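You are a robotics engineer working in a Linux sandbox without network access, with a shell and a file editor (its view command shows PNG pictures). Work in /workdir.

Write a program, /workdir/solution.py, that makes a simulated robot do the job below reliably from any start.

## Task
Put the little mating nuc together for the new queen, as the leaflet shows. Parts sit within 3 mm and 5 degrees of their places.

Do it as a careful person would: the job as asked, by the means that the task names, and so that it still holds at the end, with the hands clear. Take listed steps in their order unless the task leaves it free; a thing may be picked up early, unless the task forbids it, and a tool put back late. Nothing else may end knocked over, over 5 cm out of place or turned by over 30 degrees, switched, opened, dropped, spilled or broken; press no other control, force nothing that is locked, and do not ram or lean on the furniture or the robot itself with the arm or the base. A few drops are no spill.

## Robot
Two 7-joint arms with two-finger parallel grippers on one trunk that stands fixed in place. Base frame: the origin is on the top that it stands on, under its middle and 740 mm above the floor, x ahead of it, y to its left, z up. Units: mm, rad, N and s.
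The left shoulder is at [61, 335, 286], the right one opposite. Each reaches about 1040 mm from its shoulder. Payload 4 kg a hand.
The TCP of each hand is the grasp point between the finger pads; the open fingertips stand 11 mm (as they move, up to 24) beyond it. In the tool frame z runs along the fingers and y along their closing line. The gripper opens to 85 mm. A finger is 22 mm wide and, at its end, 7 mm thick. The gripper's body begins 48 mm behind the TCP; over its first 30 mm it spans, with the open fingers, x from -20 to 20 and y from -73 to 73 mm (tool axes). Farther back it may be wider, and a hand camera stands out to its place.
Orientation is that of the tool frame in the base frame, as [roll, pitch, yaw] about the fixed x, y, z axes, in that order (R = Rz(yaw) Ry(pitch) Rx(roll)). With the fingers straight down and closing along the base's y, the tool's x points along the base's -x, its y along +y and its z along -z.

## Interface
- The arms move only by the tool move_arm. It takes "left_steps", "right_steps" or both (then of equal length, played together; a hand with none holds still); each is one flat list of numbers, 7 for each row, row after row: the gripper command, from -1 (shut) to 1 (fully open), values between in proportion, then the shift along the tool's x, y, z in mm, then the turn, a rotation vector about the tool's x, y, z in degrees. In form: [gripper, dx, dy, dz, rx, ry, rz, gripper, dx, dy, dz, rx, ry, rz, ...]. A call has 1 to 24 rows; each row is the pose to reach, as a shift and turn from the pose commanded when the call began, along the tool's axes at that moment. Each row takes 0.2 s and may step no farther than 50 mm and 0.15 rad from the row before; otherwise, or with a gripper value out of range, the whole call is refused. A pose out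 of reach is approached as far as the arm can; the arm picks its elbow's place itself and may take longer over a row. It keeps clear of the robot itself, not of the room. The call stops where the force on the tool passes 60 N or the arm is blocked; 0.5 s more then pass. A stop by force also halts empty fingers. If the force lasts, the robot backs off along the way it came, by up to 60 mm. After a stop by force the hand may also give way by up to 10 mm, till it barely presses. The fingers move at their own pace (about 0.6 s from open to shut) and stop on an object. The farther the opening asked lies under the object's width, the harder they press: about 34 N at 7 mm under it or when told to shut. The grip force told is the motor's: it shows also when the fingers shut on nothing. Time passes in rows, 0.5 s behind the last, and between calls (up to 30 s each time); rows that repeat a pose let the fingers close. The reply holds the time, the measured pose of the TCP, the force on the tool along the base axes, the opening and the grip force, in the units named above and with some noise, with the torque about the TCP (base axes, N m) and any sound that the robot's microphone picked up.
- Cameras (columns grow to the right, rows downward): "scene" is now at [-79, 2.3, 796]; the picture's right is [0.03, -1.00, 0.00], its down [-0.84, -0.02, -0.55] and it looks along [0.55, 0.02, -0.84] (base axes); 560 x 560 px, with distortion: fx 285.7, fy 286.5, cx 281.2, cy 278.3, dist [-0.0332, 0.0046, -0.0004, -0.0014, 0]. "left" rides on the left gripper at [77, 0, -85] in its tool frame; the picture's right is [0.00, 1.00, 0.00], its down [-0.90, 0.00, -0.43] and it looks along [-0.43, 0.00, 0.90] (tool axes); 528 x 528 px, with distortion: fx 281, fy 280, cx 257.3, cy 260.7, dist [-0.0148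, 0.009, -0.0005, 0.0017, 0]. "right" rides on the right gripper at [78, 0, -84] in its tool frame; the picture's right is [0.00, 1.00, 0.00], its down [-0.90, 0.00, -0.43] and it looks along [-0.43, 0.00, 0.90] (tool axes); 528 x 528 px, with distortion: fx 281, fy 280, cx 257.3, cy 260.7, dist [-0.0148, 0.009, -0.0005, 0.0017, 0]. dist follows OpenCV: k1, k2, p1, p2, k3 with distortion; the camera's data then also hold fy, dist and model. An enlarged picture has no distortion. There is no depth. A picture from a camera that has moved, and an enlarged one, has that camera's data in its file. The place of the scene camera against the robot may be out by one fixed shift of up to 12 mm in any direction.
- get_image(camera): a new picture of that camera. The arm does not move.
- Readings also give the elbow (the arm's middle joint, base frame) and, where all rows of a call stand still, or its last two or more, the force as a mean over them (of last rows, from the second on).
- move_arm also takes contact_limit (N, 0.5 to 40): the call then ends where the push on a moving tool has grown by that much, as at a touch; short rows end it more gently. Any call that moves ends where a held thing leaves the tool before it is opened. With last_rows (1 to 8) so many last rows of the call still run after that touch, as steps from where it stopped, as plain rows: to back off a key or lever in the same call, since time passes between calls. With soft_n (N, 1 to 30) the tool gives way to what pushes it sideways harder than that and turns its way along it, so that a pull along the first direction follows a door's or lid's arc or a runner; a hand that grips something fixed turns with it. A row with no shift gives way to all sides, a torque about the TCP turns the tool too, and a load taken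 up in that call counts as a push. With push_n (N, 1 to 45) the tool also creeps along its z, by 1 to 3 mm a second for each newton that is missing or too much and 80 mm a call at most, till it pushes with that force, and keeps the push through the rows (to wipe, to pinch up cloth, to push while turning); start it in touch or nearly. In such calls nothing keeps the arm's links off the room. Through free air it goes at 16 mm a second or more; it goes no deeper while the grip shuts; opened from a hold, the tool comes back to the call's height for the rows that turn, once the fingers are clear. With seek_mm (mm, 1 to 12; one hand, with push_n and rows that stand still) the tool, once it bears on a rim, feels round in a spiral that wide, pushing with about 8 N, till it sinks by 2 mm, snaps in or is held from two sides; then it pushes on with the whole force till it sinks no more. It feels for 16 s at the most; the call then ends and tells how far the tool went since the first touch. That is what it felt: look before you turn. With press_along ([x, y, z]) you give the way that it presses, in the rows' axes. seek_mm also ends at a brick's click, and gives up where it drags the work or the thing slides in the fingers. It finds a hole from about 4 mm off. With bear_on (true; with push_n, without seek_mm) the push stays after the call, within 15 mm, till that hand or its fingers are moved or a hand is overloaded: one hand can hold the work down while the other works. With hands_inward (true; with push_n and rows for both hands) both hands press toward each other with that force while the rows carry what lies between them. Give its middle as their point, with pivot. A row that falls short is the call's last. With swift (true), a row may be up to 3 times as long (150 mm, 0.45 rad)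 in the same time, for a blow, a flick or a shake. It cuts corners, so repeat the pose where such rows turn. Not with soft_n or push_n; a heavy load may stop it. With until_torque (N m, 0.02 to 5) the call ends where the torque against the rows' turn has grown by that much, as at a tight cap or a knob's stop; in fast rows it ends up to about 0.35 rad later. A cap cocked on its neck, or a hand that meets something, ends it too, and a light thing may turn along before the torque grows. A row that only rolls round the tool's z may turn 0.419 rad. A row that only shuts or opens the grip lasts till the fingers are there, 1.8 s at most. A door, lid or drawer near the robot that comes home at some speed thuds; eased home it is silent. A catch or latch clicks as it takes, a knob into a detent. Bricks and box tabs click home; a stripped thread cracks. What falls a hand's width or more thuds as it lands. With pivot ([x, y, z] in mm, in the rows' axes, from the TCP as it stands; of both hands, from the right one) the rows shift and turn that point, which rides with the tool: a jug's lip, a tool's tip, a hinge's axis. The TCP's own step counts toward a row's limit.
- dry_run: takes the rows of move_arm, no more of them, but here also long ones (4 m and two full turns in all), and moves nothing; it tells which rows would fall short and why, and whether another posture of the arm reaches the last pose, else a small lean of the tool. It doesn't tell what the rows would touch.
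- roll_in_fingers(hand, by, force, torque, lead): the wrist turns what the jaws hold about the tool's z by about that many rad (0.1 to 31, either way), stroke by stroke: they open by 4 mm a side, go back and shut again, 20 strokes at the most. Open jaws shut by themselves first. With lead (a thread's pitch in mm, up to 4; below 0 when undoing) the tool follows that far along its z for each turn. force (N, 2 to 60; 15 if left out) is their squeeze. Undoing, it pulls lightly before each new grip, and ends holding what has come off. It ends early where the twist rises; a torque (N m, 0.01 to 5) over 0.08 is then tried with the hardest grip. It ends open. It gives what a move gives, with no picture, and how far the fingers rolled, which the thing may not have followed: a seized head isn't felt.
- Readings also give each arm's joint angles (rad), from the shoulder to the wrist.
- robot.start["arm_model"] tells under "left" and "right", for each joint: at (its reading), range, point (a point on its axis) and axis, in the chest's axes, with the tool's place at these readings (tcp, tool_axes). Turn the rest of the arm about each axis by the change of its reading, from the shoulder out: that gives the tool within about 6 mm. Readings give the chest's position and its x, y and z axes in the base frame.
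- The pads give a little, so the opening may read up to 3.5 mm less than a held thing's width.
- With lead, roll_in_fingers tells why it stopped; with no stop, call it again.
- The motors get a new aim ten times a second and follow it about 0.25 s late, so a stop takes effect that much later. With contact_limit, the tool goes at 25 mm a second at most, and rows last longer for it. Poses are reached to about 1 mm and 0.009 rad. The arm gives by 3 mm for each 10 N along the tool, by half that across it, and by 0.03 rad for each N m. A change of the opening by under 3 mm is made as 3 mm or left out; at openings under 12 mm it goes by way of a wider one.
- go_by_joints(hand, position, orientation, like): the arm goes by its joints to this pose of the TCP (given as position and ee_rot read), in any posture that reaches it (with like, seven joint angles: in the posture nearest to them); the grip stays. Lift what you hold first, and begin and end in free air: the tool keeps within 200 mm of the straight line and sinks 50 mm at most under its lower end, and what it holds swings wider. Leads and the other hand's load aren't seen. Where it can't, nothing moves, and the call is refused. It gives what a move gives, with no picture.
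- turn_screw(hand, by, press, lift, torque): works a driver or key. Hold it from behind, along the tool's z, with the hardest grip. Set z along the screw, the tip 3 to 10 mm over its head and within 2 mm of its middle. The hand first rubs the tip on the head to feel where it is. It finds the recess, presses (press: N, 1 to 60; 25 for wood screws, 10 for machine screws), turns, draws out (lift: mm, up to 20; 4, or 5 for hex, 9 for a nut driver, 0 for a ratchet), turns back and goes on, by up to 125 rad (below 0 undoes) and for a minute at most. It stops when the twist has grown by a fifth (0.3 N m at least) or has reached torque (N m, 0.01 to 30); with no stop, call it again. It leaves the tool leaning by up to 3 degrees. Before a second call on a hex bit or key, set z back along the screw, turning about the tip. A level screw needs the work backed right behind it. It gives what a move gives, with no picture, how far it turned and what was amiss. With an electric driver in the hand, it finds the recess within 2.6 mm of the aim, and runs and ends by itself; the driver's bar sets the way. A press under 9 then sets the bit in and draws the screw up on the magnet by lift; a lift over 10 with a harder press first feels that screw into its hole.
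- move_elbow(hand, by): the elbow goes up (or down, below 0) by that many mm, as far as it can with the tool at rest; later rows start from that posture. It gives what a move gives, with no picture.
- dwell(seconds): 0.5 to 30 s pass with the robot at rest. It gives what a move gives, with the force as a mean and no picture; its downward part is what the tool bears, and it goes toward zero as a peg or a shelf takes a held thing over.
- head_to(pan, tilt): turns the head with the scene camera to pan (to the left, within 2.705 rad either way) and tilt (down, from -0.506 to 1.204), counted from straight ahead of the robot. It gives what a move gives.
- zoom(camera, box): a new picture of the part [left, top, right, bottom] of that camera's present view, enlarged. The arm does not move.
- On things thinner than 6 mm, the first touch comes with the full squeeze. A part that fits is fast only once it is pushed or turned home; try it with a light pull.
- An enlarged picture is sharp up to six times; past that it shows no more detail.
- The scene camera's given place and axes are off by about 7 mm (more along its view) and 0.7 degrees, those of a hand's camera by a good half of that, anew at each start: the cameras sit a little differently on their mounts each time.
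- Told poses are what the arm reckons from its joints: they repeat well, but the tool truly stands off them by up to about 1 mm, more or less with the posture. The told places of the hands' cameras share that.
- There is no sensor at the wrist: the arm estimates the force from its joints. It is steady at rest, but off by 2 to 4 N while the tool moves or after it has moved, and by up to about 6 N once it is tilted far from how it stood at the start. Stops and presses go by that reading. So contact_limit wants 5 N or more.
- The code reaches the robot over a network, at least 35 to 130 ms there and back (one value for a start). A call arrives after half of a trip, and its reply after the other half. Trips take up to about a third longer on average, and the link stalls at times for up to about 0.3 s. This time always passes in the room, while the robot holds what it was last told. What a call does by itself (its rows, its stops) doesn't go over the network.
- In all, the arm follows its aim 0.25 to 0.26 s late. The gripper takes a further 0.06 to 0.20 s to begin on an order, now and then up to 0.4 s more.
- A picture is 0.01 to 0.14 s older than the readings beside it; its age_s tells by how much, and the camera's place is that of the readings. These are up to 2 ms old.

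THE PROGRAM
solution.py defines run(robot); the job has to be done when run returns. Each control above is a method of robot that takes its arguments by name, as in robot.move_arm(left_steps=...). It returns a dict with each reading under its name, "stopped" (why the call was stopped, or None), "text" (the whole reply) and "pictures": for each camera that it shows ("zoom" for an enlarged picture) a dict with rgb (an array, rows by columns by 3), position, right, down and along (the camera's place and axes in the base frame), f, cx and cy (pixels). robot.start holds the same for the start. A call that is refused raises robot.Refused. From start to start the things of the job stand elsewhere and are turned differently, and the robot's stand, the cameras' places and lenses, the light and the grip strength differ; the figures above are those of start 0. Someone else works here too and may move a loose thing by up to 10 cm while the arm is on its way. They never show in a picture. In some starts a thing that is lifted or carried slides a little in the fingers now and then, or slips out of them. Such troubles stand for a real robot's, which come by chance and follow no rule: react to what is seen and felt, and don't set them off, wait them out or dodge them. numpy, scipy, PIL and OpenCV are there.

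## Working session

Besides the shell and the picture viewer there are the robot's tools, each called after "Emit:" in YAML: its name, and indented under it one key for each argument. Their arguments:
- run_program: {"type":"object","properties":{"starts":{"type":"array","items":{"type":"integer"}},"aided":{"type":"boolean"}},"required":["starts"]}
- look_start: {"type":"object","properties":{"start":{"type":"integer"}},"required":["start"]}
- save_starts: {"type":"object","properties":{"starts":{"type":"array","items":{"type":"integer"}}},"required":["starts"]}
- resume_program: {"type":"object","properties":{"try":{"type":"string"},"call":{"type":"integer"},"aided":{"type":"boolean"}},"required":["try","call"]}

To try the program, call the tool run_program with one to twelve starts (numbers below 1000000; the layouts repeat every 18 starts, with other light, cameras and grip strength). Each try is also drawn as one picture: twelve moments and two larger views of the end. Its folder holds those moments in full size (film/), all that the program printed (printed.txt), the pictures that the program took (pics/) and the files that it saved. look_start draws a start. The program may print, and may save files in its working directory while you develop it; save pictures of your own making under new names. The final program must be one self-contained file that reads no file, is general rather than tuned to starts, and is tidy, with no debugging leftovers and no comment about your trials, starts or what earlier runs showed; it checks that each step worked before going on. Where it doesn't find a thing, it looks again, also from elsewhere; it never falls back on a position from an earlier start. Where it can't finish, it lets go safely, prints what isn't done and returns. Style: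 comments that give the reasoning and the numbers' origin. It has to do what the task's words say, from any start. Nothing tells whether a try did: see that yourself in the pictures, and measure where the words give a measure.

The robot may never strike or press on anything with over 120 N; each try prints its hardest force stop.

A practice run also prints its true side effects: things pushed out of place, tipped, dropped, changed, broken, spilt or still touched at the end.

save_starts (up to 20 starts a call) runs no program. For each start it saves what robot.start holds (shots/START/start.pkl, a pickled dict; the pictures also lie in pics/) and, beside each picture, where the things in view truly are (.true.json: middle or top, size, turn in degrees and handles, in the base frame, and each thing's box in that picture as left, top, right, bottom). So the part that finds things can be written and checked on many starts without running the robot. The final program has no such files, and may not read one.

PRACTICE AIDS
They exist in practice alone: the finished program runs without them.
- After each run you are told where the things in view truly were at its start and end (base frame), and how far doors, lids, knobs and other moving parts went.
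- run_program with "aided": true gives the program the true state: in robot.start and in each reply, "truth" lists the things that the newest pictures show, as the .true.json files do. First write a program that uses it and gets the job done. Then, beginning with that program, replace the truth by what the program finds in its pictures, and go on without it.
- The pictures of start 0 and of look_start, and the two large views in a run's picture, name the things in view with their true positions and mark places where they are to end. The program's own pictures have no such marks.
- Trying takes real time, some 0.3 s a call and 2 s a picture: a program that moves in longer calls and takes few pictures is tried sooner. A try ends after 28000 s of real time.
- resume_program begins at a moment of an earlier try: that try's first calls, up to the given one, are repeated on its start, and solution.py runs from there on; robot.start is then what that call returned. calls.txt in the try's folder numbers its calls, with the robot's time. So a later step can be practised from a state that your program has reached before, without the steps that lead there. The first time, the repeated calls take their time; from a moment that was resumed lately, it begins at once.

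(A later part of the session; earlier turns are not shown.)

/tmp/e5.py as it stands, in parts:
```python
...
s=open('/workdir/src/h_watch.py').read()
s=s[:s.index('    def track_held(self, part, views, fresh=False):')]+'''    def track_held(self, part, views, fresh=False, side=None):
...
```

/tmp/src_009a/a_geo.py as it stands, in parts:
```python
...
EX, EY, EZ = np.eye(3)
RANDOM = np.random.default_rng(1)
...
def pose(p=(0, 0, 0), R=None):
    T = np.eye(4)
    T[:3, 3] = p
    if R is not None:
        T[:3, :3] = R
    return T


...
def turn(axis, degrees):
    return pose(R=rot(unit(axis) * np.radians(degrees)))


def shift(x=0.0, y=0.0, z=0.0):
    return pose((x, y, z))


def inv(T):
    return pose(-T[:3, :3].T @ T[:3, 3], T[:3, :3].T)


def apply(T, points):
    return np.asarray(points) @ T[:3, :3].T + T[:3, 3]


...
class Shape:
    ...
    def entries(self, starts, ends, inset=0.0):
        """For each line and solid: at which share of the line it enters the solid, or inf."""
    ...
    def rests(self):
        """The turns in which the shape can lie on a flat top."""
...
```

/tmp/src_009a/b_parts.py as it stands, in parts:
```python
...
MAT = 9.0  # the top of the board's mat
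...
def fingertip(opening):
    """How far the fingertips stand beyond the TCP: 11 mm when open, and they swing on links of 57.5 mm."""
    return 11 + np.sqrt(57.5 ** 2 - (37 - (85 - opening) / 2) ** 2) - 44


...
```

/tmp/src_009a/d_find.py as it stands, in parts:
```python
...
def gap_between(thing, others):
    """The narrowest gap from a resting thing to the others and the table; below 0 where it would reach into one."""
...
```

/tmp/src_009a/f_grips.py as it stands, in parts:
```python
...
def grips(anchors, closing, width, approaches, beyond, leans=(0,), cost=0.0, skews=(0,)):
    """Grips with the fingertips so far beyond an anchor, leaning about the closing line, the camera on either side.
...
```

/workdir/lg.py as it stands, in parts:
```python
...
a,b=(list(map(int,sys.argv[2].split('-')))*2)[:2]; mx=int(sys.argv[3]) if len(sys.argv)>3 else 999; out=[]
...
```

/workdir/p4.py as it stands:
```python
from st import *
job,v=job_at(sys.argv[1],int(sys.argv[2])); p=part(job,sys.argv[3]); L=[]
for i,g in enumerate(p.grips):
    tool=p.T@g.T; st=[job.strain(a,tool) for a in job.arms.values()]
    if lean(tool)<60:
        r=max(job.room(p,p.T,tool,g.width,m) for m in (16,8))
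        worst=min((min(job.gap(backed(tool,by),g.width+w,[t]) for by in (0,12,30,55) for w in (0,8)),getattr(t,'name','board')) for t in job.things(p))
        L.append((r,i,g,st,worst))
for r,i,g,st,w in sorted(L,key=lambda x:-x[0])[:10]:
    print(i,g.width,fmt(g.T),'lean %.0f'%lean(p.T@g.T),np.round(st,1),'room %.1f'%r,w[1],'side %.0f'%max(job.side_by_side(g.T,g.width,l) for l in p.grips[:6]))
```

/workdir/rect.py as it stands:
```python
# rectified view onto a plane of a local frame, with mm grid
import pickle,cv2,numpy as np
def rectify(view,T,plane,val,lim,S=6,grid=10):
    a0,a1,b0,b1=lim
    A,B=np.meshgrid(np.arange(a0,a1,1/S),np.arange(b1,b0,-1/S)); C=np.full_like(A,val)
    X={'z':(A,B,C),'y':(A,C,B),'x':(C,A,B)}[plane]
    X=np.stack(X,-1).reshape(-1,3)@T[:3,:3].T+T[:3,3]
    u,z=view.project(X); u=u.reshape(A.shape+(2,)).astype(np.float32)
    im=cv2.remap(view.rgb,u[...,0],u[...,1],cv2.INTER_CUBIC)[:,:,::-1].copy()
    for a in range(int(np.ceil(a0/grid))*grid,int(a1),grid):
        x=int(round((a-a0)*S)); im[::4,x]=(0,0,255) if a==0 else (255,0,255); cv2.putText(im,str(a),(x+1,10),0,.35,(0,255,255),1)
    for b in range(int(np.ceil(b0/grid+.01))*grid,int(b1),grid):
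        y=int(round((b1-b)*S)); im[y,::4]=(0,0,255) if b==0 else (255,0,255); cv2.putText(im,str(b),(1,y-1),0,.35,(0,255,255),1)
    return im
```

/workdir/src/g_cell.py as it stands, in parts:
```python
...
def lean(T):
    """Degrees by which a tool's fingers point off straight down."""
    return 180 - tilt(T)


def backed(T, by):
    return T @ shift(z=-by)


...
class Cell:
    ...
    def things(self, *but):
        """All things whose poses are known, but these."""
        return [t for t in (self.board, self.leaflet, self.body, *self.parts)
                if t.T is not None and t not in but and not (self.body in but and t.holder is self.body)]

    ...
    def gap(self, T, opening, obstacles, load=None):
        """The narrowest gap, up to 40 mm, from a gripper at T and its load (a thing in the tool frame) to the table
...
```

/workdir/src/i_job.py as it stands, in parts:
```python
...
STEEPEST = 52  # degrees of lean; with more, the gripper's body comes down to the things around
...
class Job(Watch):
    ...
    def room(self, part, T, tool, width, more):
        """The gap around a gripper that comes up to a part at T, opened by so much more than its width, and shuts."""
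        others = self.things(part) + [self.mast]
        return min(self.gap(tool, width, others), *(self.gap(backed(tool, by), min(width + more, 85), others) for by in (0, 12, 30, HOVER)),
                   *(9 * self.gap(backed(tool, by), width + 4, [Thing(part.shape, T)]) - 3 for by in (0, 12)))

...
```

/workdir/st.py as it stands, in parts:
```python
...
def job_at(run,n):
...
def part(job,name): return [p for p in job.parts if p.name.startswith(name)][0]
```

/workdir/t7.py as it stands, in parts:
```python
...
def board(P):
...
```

```bash
cd /workdir && ls runs && cat runs/009_start20/printed.txt | head -40 && cat runs/009_start22/printed.txt | head -40; cat dev.py | head -60
```

```text
002_start1
003_start0
004_start0
005_start1
006_start13
006_start2
006_start4
006_start7
007_start7
008_start0
008_start1
008_start11
008_start13
008_start2
008_start3
008_start7
009_start18
009_start20
009_start22
009_start23
009_start24
009_start25
009_start26
009_start29
009_start31
009_start32
009_start34
The queen excluder is in.
The feeder is in.
The comb frame is in.
The comb frame is in.
The comb frame is in.
Trying again: there is no way to the vent slide's place
Trying again: the vent slide can't be put in as it was held
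Trying again: the vent slide can't be put in as it was held
Trying again: the vent slide can't be put in as it was held
Trying again: the vent slide can't be put in as it was held
Trying again: the vent slide can't be put in as it was held
Trying again: the vent slide can't be put in as it was held
Not done: vent slide, entrance slide, crown board, cork, cell plug, roof
The queen excluder is in.
The feeder is in.
Trying again: the comb frame has left the fingers
The comb frame is in.
The comb frame is in.
The comb frame is in.
Trying again: there is no way to take the vent slide and put it in
solution.py:1986: UserWarning: Gimbal lock detected. Setting third angle to zero since it is not possible to uniquely determine all angles.
  setattr(cls, name, lambda self, *a, **k: fn(old, self, *a, **k))
The entrance slide is in.
Trying again: there is no way to take the vent slide and put it in
Trying again: there is no way to take the vent slide and put it in
Trying again: there is no way to take the vent slide and put it in
Trying again: there is no way to take the vent slide and put it in
Trying again: there is no way to take the vent slide and put it in
Trying again: there is no way to take the vent slide and put it in
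Not done: vent slide, crown board, cork, cell plug, roof
import glob,pickle,json,sys,os,time
exec(''.join(open(f).read() for f in sorted(glob.glob('/workdir/src/*.py'))))
from rect import rectify
def truth(s):
    seen={}
    for c in ['scene','left','right']:
        for t in json.load(open(f'/workdir/shots/{s%18}/pics/000_{c}.true.json'))['things']:
            seen[(t['name'],tuple(t['centre']))]=t
    return list(seen.values())
def oldview(path,cam,mounts):
    return View(pickle.load(open(path+'.pkl','rb')),mounts[cam])
def overlay(v,things,others=(),scale=1):
    im=cv2.resize(v.rgb[:,:,::-1],None,fx=scale,fy=scale,interpolation=cv2.INTER_CUBIC)
    for t in things:
        n=v.outline(t,[o for o in (*things,*others) if o is not t])
        u=v.project(apply(t.place(v.tools),t.shape.edges['points'][n]))[0]
        for x,y in (u+.5)*scale-.5: cv2.circle(im,(int(x*16),int(y*16)),10,(255,0,255),-1,cv2.LINE_AA,4)
    return im
def montage(ims,n,name='/workdir/m.png'):
    h=max(i.shape[0] for i in ims); w=max(i.shape[1] for i in ims)
    ims=[cv2.copyMakeBorder(i,0,h-i.shape[0],0,w-i.shape[1],cv2.BORDER_CONSTANT) for i in ims]
    while len(ims)%n: ims.append(np.zeros_like(ims[0]))
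    cv2.imwrite(name,np.vstack([np.hstack(ims[i:i+n]) for i in range(0,len(ims),n)]))
def fmt(T): return '(%.1f %.1f %.1f | %.2f %.2f %.2f)'%(*T[:3,3],*Rotation.from_matrix(T[:3,:3]).as_euler('xyz',degrees=True))
np.set_printoptions(precision=2,suppress=True,linewidth=160)
def tools_of(r):
    return {h:pose(r[h+'_position'],Rotation.from_euler('xyz',r[h+'_ee_rot']).as_matrix()) for h in ('left','right')},{h:r[h+'_opening'] for h in ('left','right')}
def pk2(path,mounts):
    pic,cam,r=pickle.load(open(path+'.pk2','rb'))
    v=View(pic,mounts[cam])
    if cam!='scene':
        st=int(os.path.dirname(path).split('start')[1]); d=pickle.load(open(f'/workdir/shots/{st}/start.pkl','rb'))
        m0=inv(tools_of(d)[0][cam])@View(d['pictures'][cam],mounts[cam]).told
        v.tools={cam:v.told@inv(m0)}; v.openings={cam:85}
    v.reply=r; v.name=os.path.basename(path); return v
def newmounts(): return {c:Camera(c) for c in ('left','right','scene')}
def label(im,t):
    im=im.copy(); cv2.putText(im,t,(4,16),0,.55,(0,255,255),1); return im
```

```bash
cd /workdir && export OMP_NUM_THREADS=1 OPENBLAS_NUM_THREADS=1 && python lg.py 009_start22 && python lg.py 009_start22 6 30 | cut -c1-220
```

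```text
0 queen excluder t 92 132 entries 5 
1 feeder t 136 170 entries 4 
2 comb frame t 173 186 entries 0 'the comb frame has left the fingers'
3 comb frame t 188 214 entries 4 
4 comb frame t 217 249 entries 6 
5 comb frame t 253 296 entries 4 
6 vent slide t 299 309 entries 0 'there is no way to take the vent slide and put it in'
7 entrance slide t 321 386 entries 4 
8 vent slide t 388 399 entries 0 'there is no way to take the vent slide and put it in'
9 vent slide t 409 466 entries 0 'there is no way to take the vent slide and put it in'
10 vent slide t 483 490 entries 0 'there is no way to take the vent slide and put it in'
11 vent slide t 497 505 entries 0 'there is no way to take the vent slide and put it in'
12 vent slide t 513 560 entries 0 'there is no way to take the vent slide and put it in'
13 vent slide t 567 586 entries 0 'there is no way to take the vent slide and put it in'

vent slide v58l
 DRY left hand would fall short: row 12, 13, 14 (row 12: joint 7 at its end (1 is at the shoulder); short by 1.0 mm and 0.89 rad; another posture of the arm reaches the last pose) v59l v60l
 best vent slide inspect 0.64 0.64 0.47 0.39 (518.7 17.2 10.8|70.2 0.4 -9.5)
 best vent slide inspect 0.63 0.47 0.47 0.02 (518.7 17.1 10.9|70.2 0.4 -9.6)
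!!!! Trouble('there is no way to take the vent slide and put it in')
```

```bash
cd /workdir && export OMP_NUM_THREADS=1 OPENBLAS_NUM_THREADS=1 && python ov.py 009_start22 58 59 60 raw && python p4.py 009_start22 60 vent
```

```text
120 48 (0.0 13.4 41.2 | 180.00 50.00 90.00) lean 20 [0.5 0.5] room -1.3 nuc body side 16
121 48 (0.0 13.4 41.2 | 180.00 -50.00 -90.00) lean 20 [0.5 0.5] room -1.3 nuc body side 9
122 48 (2.0 10.7 39.0 | -172.00 50.00 90.00) lean 22 [1.3 0.5] room -1.8 board side 16
125 48 (2.0 10.7 39.0 | 172.00 -50.00 -90.00) lean 22 [1.3 0.5] room -1.8 board side 10
182 48 (2.0 10.7 45.0 | -172.00 50.00 90.00) lean 22 [1.4 0.5] room -1.9 board side 13
185 48 (2.0 10.7 45.0 | 172.00 -50.00 -90.00) lean 22 [1.4 0.5] room -1.9 board side 4
240 48 (0.0 13.4 53.2 | 180.00 50.00 90.00) lean 20 [0.5 0.5] room -2.6 board side 11
241 48 (0.0 13.4 53.2 | 180.00 -50.00 -90.00) lean 20 [0.5 0.5] room -2.6 board side 6
180 48 (0.0 13.4 47.2 | 180.00 50.00 90.00) lean 20 [0.5 0.5] room -2.7 board side 15
181 48 (0.0 13.4 47.2 | 180.00 -50.00 -90.00) lean 20 [0.5 0.5] room -2.7 board side 5
```

View /workdir/m.png

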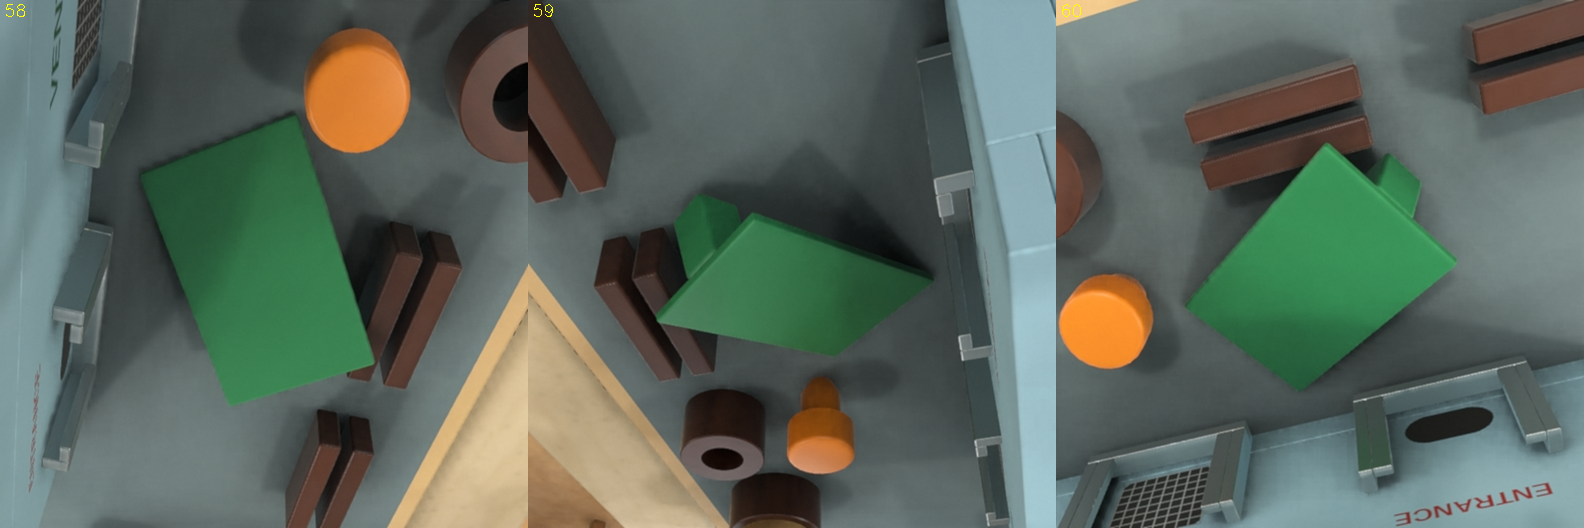

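```bash
cd /workdir && export OMP_NUM_THREADS=1 OPENBLAS_NUM_THREADS=1 && cat > p5.py <<'EOF'
from st import *
def bearing(shape, T, width):
    x, z = (a.ravel() for a in np.meshgrid(np.arange(-10, 11, 2), fingertip(width) - np.arange(0.5, 14)))
    ends = [apply(T, np.c_[x, np.full(len(x), s * (width / 2 + 5)), z]) for s in (1, -1)]
    gaps = [shape.entries(a, b).min(1) * (width + 10) - 5 for a, b in (ends, ends[::-1])]
    return min(2 * np.sum(g < 0.8) * (g.min() > -1) for g in gaps)
def climb(job,p,off,N=60,K=10):
    def bent(g,s):
        pinch=shift(z=fingertip(g.width)-4)
        return g.T@pinch@shift(s[0],0,s[1])@turn(EY,s[2])@turn(EX,s[3])@inv(pinch)
    def merit(g,s):
        T=bent(g,s); tool=p.T@T@shift(y=np.clip(s[4],-2.5,2.5))
        if lean(tool)>STEEPEST or bearing(p.shape,T,g.width)<30: return -99
        return job.room(p,p.T,tool,g.width,8) if not off else min(job.gap(backed(tool, by), g.width+w, job.things(p)) for by,w in ((0,0),(0,8),(12,8),(30,8),(55,8)))
    L=sorted([(merit(g,np.zeros(5)),i) for i,g in enumerate(p.grips)])[::-1][:K]; out=[]
    for m,i in L:
        g=p.grips[i]; s=np.zeros(5); m0=m
        for size in np.geomspace(1,.25,N):
            t=s+RANDOM.normal(0,size,5)*(6,1,10,4,1.5*off); k=merit(g,t)
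            if k>m: m,s=k,t
        out.append((m,m0,i,s,bearing(p.shape,bent(g,s),g.width),lean(p.T@bent(g,s))))
    return sorted(out,key=lambda o:-o[0])
if __name__=='__main__':
  job,v=job_at(sys.argv[1],int(sys.argv[2])); p=part(job,sys.argv[3])
  for off in (0,1):
    t=time.time()
    for o in climb(job,p,off)[:6]: print(off,'%.1f from %.1f'%o[:2],*o[2:5],'%.0f'%o[5])
    print(time.time()-t)
EOF
python p5.py 009_start22 60 vent; python lg.py 009_start25 | grep slide
```

```text
0 3.0 from -1.3 121 [-5.11 -0.16 -2.41 -6.49  0.  ] 30 24
0 2.1 from -2.7 180 [ 8.35 -0.58  8.61 -0.58  0.  ] 30 29
0 1.9 from -1.3 120 [ 6.68  2.65 11.53  2.25  0.  ] 48 32
0 1.2 from -2.7 181 [-6.94 -1.13 -5.55 -2.6   0.  ] 32 26
0 0.9 from -2.6 240 [ 9.65 -0.55 16.19  2.85  0.  ] 30 36
0 0.7 from -2.6 241 [-6.84 -1.91 -8.65  0.25  0.  ] 30 29
9.944809675216675
1 3.1 from -1.3 120 [6.96 0.65 6.15 4.06 4.67] 32 27
1 2.9 from -1.3 121 [-3.73  0.08 -0.08 -6.25  0.13] 36 21
1 2.6 from -2.7 181 [ -9.27   0.88 -13.13  -1.32   1.73] 34 33
1 2.1 from -2.7 180 [ 9.51  1.41 20.51  0.59 -4.67] 44 41
1 1.8 from -2.6 240 [ 7.65 -0.07 11.72 -3.77 -1.69] 32 32
1 1.3 from -3.1 233 [-13.6   -0.03 -13.     0.33  -2.43] 30 15
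12.395481824874878
5 vent slide t 231 244 entries 0 'there is no way to take the vent slide and put it in'
6 entrance slide t 251 291 entries 7 
7 vent slide t 294 367 entries 4 
```

```bash
cd /workdir && export OMP_NUM_THREADS=1 OPENBLAS_NUM_THREADS=1 && cat > p6.py <<'EOF'
from p5 import *
job,v=job_at(sys.argv[1],int(sys.argv[2])); p=part(job,sys.argv[3]); rng=np.random.default_rng(int(sys.argv[4]))
print('body in board',fmt(inv(job.board.T)@job.body.T),len(p.shape.rests))
n=0
while n<24:
    k=rng.integers(len(p.shape.rests)); T=turn(EZ,rng.uniform(0,360))@pose(R=p.shape.rests[k]); c=apply(T,p.shape.hull)
    if np.ptp(c[:,2])>60 and rng.random()<.9: continue
    T=job.board.T@shift(rng.uniform(-130,130)-c[:,0].mean(),rng.uniform(-140,0)-c[:,1].mean(),MAT+.3-c[:,2].min())@T; p.T=T
    if gap_between(p,job.things())<0.1: continue
    n+=1
    r=max(job.room(p,p.T,p.T@g.T,g.width,8) for g in p.grips if lean(p.T@g.T)<STEEPEST)
    if r<1.2:
        o=climb(job,p,0,50,6); print(k,fmt(inv(job.board.T)@T),'listed %.1f'%r,'bent',np.round([x[0] for x in o[:4]],1),flush=True)
EOF
(timeout 500 python p6.py 009_start22 60 vent 1 > /tmp/a1 &  timeout 500 python p6.py 009_start22 60 vent 2 > /tmp/a2; wait); cat /tmp/a1 /tmp/a2
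```

```text
body in board (0.8 50.7 9.5 | -0.00 -0.16 0.18) 5
1 (-0.8 -47.8 10.7 | 70.88 -0.00 -68.30) listed -2.0 bent [-0.7 -0.7 -0.9 -1. ]
3 (16.1 -62.3 10.8 | -90.00 0.00 93.86) listed -4.2 bent [ 3.9 -2.1 -2.5 -3.5]
1 (-52.8 -80.5 10.7 | 70.88 0.00 -100.80) listed -2.6 bent [-0.  -0.1 -0.1 -1.9]
1 (127.2 -45.5 10.7 | 70.88 -0.00 -46.37) listed -3.7 bent [-0.9 -0.9 -1.8 -2.1]
4 (55.5 -37.4 28.8 | 90.00 50.74 36.18) listed -4.2 bent [ 3.6  2.9 -3.9 -4. ]
body in board (0.8 50.7 9.5 | -0.00 -0.16 0.18) 5
3 (-123.2 -53.1 10.8 | -90.00 -0.00 -103.09) listed -2.9 bent [ 5.7 -0.1 -0.2 -1.8]
0 (-83.5 -35.3 28.8 | 90.00 -50.74 23.07) listed -2.8 bent [ 1.   0.5 -0.2 -0.6]
4 (-116.0 -86.4 28.8 | 90.00 50.74 71.30) listed 0.9 bent [10.9 10.1  9.9  9.3]
0 (52.1 -66.9 28.8 | 90.00 -50.74 110.78) listed -5.6 bent [2.2 2.  1.6 1.6]
3 (-133.4 -79.9 10.8 | -90.00 0.00 -78.02) listed -0.7 bent [ 0.6 -0.2 -0.7 -2.3]
```

```bash
cd /workdir && for r in runs/009_*; do grep -n -B7 "left the fingers" $r/log.txt | grep -v DRY | cut -c1-170 | sed "s|^|${r##*start} |"; done; grep -h "== plan comb" runs/009_*/log.txt | awk '{print $5,$(NF-2),$(NF-1),$10}' | sort | uniq -c
```

```text
22 133-#92 t180 r feel_to<close_on<pick n=5 (403.7 -132.3 103.5|-179.7 -0.4 -44.7) err [0.  0.9 0.4] 0.16 F [ 1.  -1.6 -0.8] o27.5  
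22 134-#93 t181 r jaws<close_on<pick n=1 (403.7 -132.4 103.3|-179.7 -0.4 -44.7) err [ 0.  -0.1 -0.2] 0.00 F [ 1.1 -1.5 -0.8] o11.9  
22 135-#94 t182 r feel_to<pick n=4 (403.6 -132.5 118.2|-179.7 -0.4 -44.7) err [-0.1 -0.1 -0.1] 0.00 F [ 0.   0.  -1.5] o11.9  
22 136-#95 t183 r travel<pick n=1 (403.2 -132.6 128.7|-179.7 -0.4 -44.7) err [-0.5 -0.2  0.4] 0.00 F [ 0.6  0.9 -1.8] o11.9  
22 137-#96 view 27 right pick
22 138-   track comb frame 0.62 d0.4   slid (0.8 -0.1 0.1|-0.0 -0.4 -0.0) inbody (-175.1 -124.2 25.2|-0.0 -0.1 -0.1)
22 139-#97 t186 r travel<insert n=8 (387.2 29.1 232.5|-180.0 -0.4 -44.3) err [ 0.3  1.2 -0.3] 0.32 F [0.8 0.4 0.1] o0.0  STOP exc
22 140:!!!! Trouble('the comb frame has left the fingers')
31 316-#213 t341 l feel_to<close_on<pick n=5 (590.4 -26.1 44.8|179.6 6.4 104.5) err [ 0.  -0.2 -0. ] 0.00 F [ 0.7 -0.5 -0.2] o85.2  
31 317-#214 t343 l jaws<close_on<pick n=1 (590.7 -26.1 45.4|179.5 6.4 104.5) err [0.3 0.  0.6] 0.11 F [ 0.8 -0.4  0.1] o74.0  
31 318-#215 t344 l feel_to<pick n=4 (591.1 -25.7 60.1|179.5 6.4 104.5) err [ 0.4  0.4 -0.3] 0.00 F [0.4 1.2 1.5] o74.0  
31 319-#216 t345 l travel<pick n=2 (590.3 -25.8 85.3|179.5 6.4 104.5) err [-0.4  0.3 -0.1] 0.00 F [ 0.6 -0.6  1.7] o74.0  
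31 320-#217 view 70 left pick
31 321-   track entrance slide 0.54 d0.6   slid (-0.2 0.0 0.7|-0.0 0.1 0.0) inbody (-6.9 -199.4 62.1|89.4 -5.7 57.0)
31 322-#219 t351 l travel<set_down<hand_over n=18 (124.9 -133.0 166.3|160.7 11.8 56.3) err [  0.8  -0.2 120.2] 0.46 F [-1.7  1.   0.4] o0.0 [ 1.9  0.4  0.5  2.1 -0.1  0.4 -2
31 323:!!!! Trouble('the entrance slide has left the fingers')
32 177-#119 t199 r feel_to<close_on<pick n=5 (541.0 -125.1 103.7|180.0 -0.6 1.3) err [-0.1  0.6  0.3] 0.00 F [0.1 0.8 1.4] o27.7  
32 178-#120 t200 r jaws<close_on<pick n=1 (541.0 -125.1 103.6|180.0 -0.6 1.3) err [ 0.   0.  -0.1] 0.00 F [0.1 0.9 1.4] o11.9  
32 179-#121 t201 r feel_to<pick n=4 (541.1 -125.1 119.2|180.0 -0.7 1.3) err [0.1 0.  0.6] 0.11 F [-0.8  0.2 -1.9] o11.9  
32 180-#122 t202 r travel<pick n=1 (540.7 -125.2 128.1|180.0 -0.7 1.3) err [-0.3 -0.1 -0.5] 0.11 F [-1.6  0.2 -0.9] o11.9  
32 181-#123 view 41 right pick
32 182-   track comb frame 0.60 d0.3   slid (-0.0 0.2 0.3|0.0 0.0 0.0) inbody (-178.7 -160.7 23.0|-0.3 -0.0 12.8)
32 183-#124 t204 r travel<insert n=9 (539.8 -124.0 230.6|180.0 -0.7 1.3) err [ 128.  -170.9   -2.7] 12.84 F [-1.1 -0.7 -2.1] o0.0 [ 0.3  0.6 -0.1  1.3  0.1  1.2 -0.4] STOP e
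32 184:!!!! Trouble('the comb frame has left the fingers')
32 --
32 486-#327 t473 l feel_to<close_on<pick n=1 (378.1 378.7 70.3|180.0 0.2 90.9) err [ 0.7  0.1 -0.2] 0.00 F [ 1.3 -0.3 -0.9] o32.0  
32 487-#328 t474 l jaws<close_on<pick n=1 (378.2 378.6 70.3|180.0 0.2 91.4) err [ 0.1 -0.1  0. ] 0.46 F [ 0.7 -0.3 -0.8] o15.8  
32 488-#329 t475 l feel_to<pick n=4 (377.6 378.8 85.2|180.0 0.2 91.4) err [-0.6  0.2 -0.1] 0.00 F [ 0.4 -0.8 -2.5] o15.8  
32 489-#330 t476 l travel<pick n=1 (378.5 378.8 95.2|179.9 0.2 91.4) err [ 0.3  0.2 -0.1] 0.06 F [ 0.2 -0.5 -1.6] o15.8  
32 490-#331 view 111 left pick
32 491-   track roof 0.56 d0.8   slid (-0.5 0.1 -0.3|-0.0 0.1 0.1) inbody (282.1 99.4 25.0|0.1 -0.1 -167.1)
32 492-#333 t477 l travel<insert n=11 (377.9 378.8 195.3|179.8 0.2 91.4) err [-41.8 296.3 -27.1] 12.86 F [ 1.4 -0.1  0.2] o0.0 [-0.   0.2  0.1  2.1 -0.   0.9 -1.4] STOP exc
32 493:!!!! Trouble('the roof has left the fingers')
      2 left lean 1 0.0
      3 left lean 40 4.6
      1 left lean 7 3.0
      9 right lean 0 0.0
     12 right lean 1 0.0
      2 right lean 39 4.6
      5 right lean 40 4.6
      1 right lean 41 0.0
```

```bash
cd /workdir && export OMP_NUM_THREADS=1 OPENBLAS_NUM_THREADS=1 && python lg.py 009_start34 | tail -3; python lg.py 009_start34 10 60 | cut -c1-250
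```

```text
9 cork t 481 500 entries 3 
10 cell plug t 504 524 entries 3 
11 roof t 528 608 entries 18 

cell plug
== plan cell plug left w 24 40 cost 0.0 (0.0 0.0 46.1|180.0 0.0 90.0) lean 3 0.3s
#320 t504 l travel n=10 err [ 0.5 -0.5 -0.5] 0.35 F [0.2 0.2 0.1] o40.0  v96l 0.45 d1.6 (530.0 181.8 8.0|0.4 2.0 141.7) inbody (-99.5 -114.4 -0.9|0.4 2.1 -42.1)
#322 t505 l close_on n=2 err [0.2 0.3 0.6] 0.17 F [-1.3 -2. -0.4] o40.0 
#323 t506 l feel_to n=5 err [ 0.4 -0.1 -0.2] 0.00 F [ 0.2 -1. 0.6] o39.6 
#324 t508 l jaws n=1 err [0.1 0.1 0.2] 0.00 F [ 0.4 -1.1 1.2] o24.1 
#325 t510 l feel_to n=3 err [-0.4 0. 0. ] 0.00 F [ 0.6 -1. -1.3] o24.1 
#326 t511 l travel n=2 err [-1.1 0.1 -0.1] 0.00 F [-1.1 1. -3.3] o24.1  v97l 0.23 d0.5 slid (-0.0 -0.0 -0.2|-0.0 -0.2 -0.0) inbody (-99.0 -114.7 39.1|0.3 2.1 -42.2)
#328 t513 l travel n=7 err [ 0.2 -0.8 -0.9] 0.40 F [ 0.1 -0.5 -3.3] o24.1  v98l 0.31 d0.2 slid (-0.2 0.0 -0.2|-0.0 -0.2 0.0) inbody (-18.5 0.7 136.7|-0.1 0.4 -29.9) |b 0.21 d0.7
#330 t515 l feel_to<lower n=6 err [ 0.3 0.3 -0. ] 0.20 F [-0.1 -1.2 -2.4] o24.1  v99l v100l 0.37 d0.1 slid (-0.2 0.1 -0.1|-0.0 -0.2 0.0) inbody (-18.1 -0.3 108.4|0.0 0.2 -30.0) |b 0.22 d0.8
#333 t517 l feel_to<lower n=2 err [-0.2 0.6 -0.1] 0.11 F [-1. -0.9 -1.6] o24.1 
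#334 t519 l feel_to<lower n=7 err [-0.2 -0.5 0.1] 0.11 F [-0.4 -0.4 -1.5] o24.1 
#335 t520 l feel_to<lower n=6 err [ 0.8 -0.4 4. ] 0.46 F [-0.2 0.6 6.4] o23.7  v101l 0.25 d0.1 slid (-0.2 -0.0 -0.2|-0.0 -0.2 -0.0) inbody (-19.2 0.6 81.6|-0.1 0.7 -30.0) |b 0.17 d0.4
 ENTRY cell plug (-1.3 0.2 -0.8|-0.1 0.7 -0.0)
#337 t522 l jaws<let_go n=1 err [0. 0. 0.] 0.13 F [-0.2 0.2 -0.3] o28.5 
#338 t524 l let_go n=4 err [-0.5 0.1 -3.3] 0.42 F [-0.2 -3.3 -3. ] o85.1  v102l |b 0.23 d0.5 0.63 d2.2 (457.0 62.2 90.0|-0.4 0.1 154.4) inbody (-19.0 0.2 80.6|-0.4 0.1 -29.3)
```

```bash
cd /workdir && export OMP_NUM_THREADS=1 OPENBLAS_NUM_THREADS=1 && python lg.py 009_start34 11 60 | cut -c1-270
```

```text
roof
== plan roof left w 16 32 cost 0.0 (0.0 0.0 61.4|180.0 0.0 0.0) lean 0 0.1s
#340 t528 l travel n=10 err [-0.8 -0.2 0.6] 0.27 F [ 1.1 -0.6 -1.6] o31.4  v103l 0.53 d0.8 (386.7 375.3 9.0|0.1 -0.1 -90.1) inbody (30.5 -316.9 -0.5|0.1 -0.1 86.2)
#342 t529 l close_on n=2 err [1.2 1.2 0.9] 0.26 F [ 1.1 -2.3 -0.1] o31.4 
#343 t531 l feel_to n=5 err [-0.1 -0.7 -0.6] 0.00 F [-0.3 -2.7 -0.3] o31.4 
#344 t532 l jaws n=1 err [-0.2 -0.1 -0.3] 0.41 F [-0.8 -2.2 0. ] o15.9 
#345 t534 l feel_to n=4 err [ 0.1 -0.1 0.4] 0.13 F [-0.8 0.9 -2.1] o15.9 
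#346 t534 l travel n=1 err [-0.6 0.5 0.1] 0.17 F [-1.3 0. -4. ] o15.9  v104l 0.52 d0.9 slid (-1.7 0.0 -1.1|-0.0 -0.1 0.0) inbody (31.4 -318.2 24.8|0.1 -0.1 86.1)
#349 t538 l travel n=15 err [ 1.1 -0.7 -1.4] 0.34 F [-0.1 0.8 -3.6] o15.9  v105l v106r |b 0.43 d0.9 0.47 d0.2 JOINT slid (-1.8 0.0 -1.2|-0.1 -0.1 0.1) inbody (0.0 -1.2 152.0|-0.1 -0.2 0.1)
#354 t546 l feel_to<lower n=8 err [ 0. -0.5 -0.7] 0.00 F [ 1.2 -0.7 -1.2] o15.9  v107l v108r |b 0.59 d2.2 0.42 d0.2 JOINT slid (-1.8 -0.0 -1.1|-0.1 -0.1 0.1) inbody (-0.1 0.2 113.4|-0.1 -0.2 0.1)
#357 t549 l feel_to<lower n=6 err [-0.4 0.3 -0. ] 0.00 F [ 0.9 1.4 -0.2] o15.9 
#358 t552 l feel_to<lower n=6 err [0.4 0. 4.2] 0.00 F [1.5 2. 1. ] o15.9 STOP 6 v109l v110r |b 0.44 d3.3 0.43 d0.1 JOINT slid (-1.8 -0.0 -1.1|-0.1 -0.1 0.1) inbody (2.0 -1.8 93.2|-0.2 -0.2 -0.0)
 ENTRY roof False (2.0 -1.8 -3.8|-0.2 -0.2 -0.0)
#361 t554 l rise_to n=3 err [-0.3 0.3 -0.4] 0.00 F [-1.1 0.3 -2.3] o15.9  v111l v112r |b 0.45 d5.4 0.44 d0.1 JOINT slid (-1.7 -0.0 -1.1|-0.1 -0.1 0.1) inbody (-0.1 0.3 124.3|-0.1 -0.2 0.1)
#364 t556 l feel_to<lower n=2 err [ 0.4 -0.3 0.2] 0.00 F [-1.4 -0.9 -0.3] o15.9  v113l v114r |b 0.56 d1.9 0.42 d0.1 JOINT slid (-1.8 -0.0 -1.1|-0.1 -0.1 0.1) inbody (-0.4 0.1 115.2|-0.1 -0.2 0.1)
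#367 t558 l feel_to<lower n=5 err [ 0.1 0.2 -0.3] 0.11 F [-0.2 -0.9 -2. ] o15.9 
#368 t560 l feel_to<lower n=6 err [-0.3 0.1 4.4] 0.00 F [ 0.3 -0.5 -0.9] o15.9 STOP 6 v115l v116r |b 0.45 d3.6 0.43 d0.1 JOINT slid (-1.8 -0.0 -1.2|-0.1 -0.2 0.0) inbody (2.7 -1.9 93.5|-0.1 -0.2 -0.1)
 ENTRY roof False (2.7 -1.9 -3.5|-0.1 -0.2 -0.1)
#371 t563 l rise_to n=3 err [-0.4 0.2 -0.2] 0.11 F [-1.1 -0.7 -3.3] o15.9  v117l v118r |b 0.46 d5.2 0.43 d0.2 JOINT slid (-1.8 -0.0 -1.1|-0.1 -0.1 0.1) inbody (0.8 0.1 123.7|-0.1 -0.3 0.1)
#374 t565 l feel_to<lower n=2 err [ 0.6 -0.2 0. ] 0.00 F [-1.5 -0.6 -1.3] o15.9  v119l v120r |b 0.53 d1.7 0.42 d0.1 JOINT slid (-1.8 0.0 -1.1|-0.1 -0.1 0.1) inbody (-0.6 -0.1 114.9|-0.1 -0.2 0.0)
#377 t568 l feel_to<lower n=6 err [-0.3 0. 0.2] 0.11 F [-0.6 0.3 -1.5] o15.9 
#378 t570 l feel_to<lower n=6 err [-0.2 0.1 4.7] 0.00 F [-1.3 0.5 -0.2] o15.9 STOP 6 v121l v122r |b 0.43 d3.7 0.43 d0.2 JOINT slid (-1.8 -0.0 -1.2|-0.1 -0.1 0.0) inbody (2.5 -2.3 93.1|-0.2 -0.2 -0.1)
 ENTRY roof False (2.5 -2.3 -3.9|-0.2 -0.2 -0.1)
#381 t572 l rise_to n=3 err [-0.2 -0.2 0. ] 0.11 F [ 0.5 -0.4 -4.4] o15.9  v123l v124r |b 0.45 d5.7 0.44 d0.2 JOINT slid (-1.8 0.0 -1.2|-0.1 -0.1 0.1) inbody (0.2 0.3 124.6|-0.1 -0.3 0.0)
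#384 t574 l feel_to n=1 err [-0.1 -0.6 -0.3] 0.28 F [ 0.8 -0.6 -3.4] o15.9  v125l v126r |b 0.62 d1.7 0.44 d0.0 JOINT slid (-1.8 0.0 -1.2|-0.1 -0.1 0.1) inbody (0.3 0.9 121.1|-0.1 -0.3 -0.0)
#387 t576 l feel_to<lower n=2 err [ 0.5 0.3 -0.2] 0.11 F [ 0.1 0. -2. ] o15.9  v127l v128r |b 0.60 d1.6 0.42 d0.0 JOINT slid (-1.8 0.0 -1.2|-0.1 -0.1 0.1) inbody (-0.2 -0.6 114.5|-0.1 -0.3 0.1)
#390 t578 l feel_to<lower n=1 err [0.3 0.3 0.2] 0.00 F [-0.1 0.4 -1.1] o15.9 
#391 t579 l feel_to<lower n=5 err [ 0.1 -1.6 3.3] 0.50 F [-0.7 -1.7 4.6] o16.3 
 ENTRY roof False (-0.1 1.9 6.3|-0.6 -0.1 -0.0)
#392 t580 l rise_to n=2 err [-0.2 2.1 -2.9] 0.46 F [-0.7 -2.1 -3.5] o15.9  v129l v130r |b 0.67 d2.4 0.41 d0.7 JOINT slid (-1.8 0.1 -1.3|-0.4 -0.2 0.1) inbody (-0.1 1.3 118.0|-0.4 -0.1 -0.0)
#395 t582 l feel_to n=1 err [-0.3 -0.5 -0.7] 0.39 F [-1.2 -2.5 -3.2] o15.9  v131l v132r |b 0.58 d1.3 0.41 d0.3 JOINT slid (-1.8 0.1 -1.4|-0.3 -0.2 0.2) inbody (-0.4 3.6 121.9|0.4 0.4 -0.0)
#398 t584 l feel_to n=1 err [ 0.4 -0.1 0.5] 0.31 F [-0.9 -3.2 -2.3] o15.9  v133l v134r |b 0.58 d2.5 0.40 d0.3 JOINT slid (-1.8 0.1 -1.2|-0.4 -0.1 0.2) inbody (0.1 -3.0 120.3|-0.4 -0.2 0.0)
#401 t586 l feel_to<lower n=2 err [-0.1 0.3 -0.2] 0.00 F [-1.4 -3. -1.7] o15.9  v135l v136r |b 0.63 d1.4 0.40 d0.0 JOINT slid (-1.8 0.1 -1.2|-0.3 -0.1 0.2) inbody (-0.1 -1.4 114.7|-0.4 -0.2 0.0)
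#404 t588 l feel_to<lower n=5 err [ 0. -0.3 -0.1] 0.11 F [ 0.1 -2.7 -0.9] o15.9 
#405 t590 l feel_to<lower n=6 err [ 0.4 -0.2 4.8] 0.11 F [ 0.5 -2.7 1.3] o15.9 STOP 6 v137l v138r |b 0.56 d1.4 0.44 d0.6 JOINT slid (-1.8 -0.0 -1.3|-0.2 -0.1 0.1) inbody (-0.0 -1.2 95.9|-0.1 -0.2 -0.0)
 ENTRY roof (-0.0 -1.2 -1.1|-0.1 -0.2 -0.0)
#408 t593 l jaws<let_go n=1 err [ 0. 0. -0.1] 0.00 F [ 0.8 -3.1 1.1] o21.5 
#409 t595 l let_go n=4 err [-0.3 0.4 0.1] 0.29 F [-1.1 -1.2 -1.4] o85.1  v139l |b 0.00 d0.0 0.67 d2.2 (438.1 61.0 106.0|-0.0 -0.1 -176.3) inbody (0.9 -1.3 95.9|-0.0 -0.1 0.1)
```

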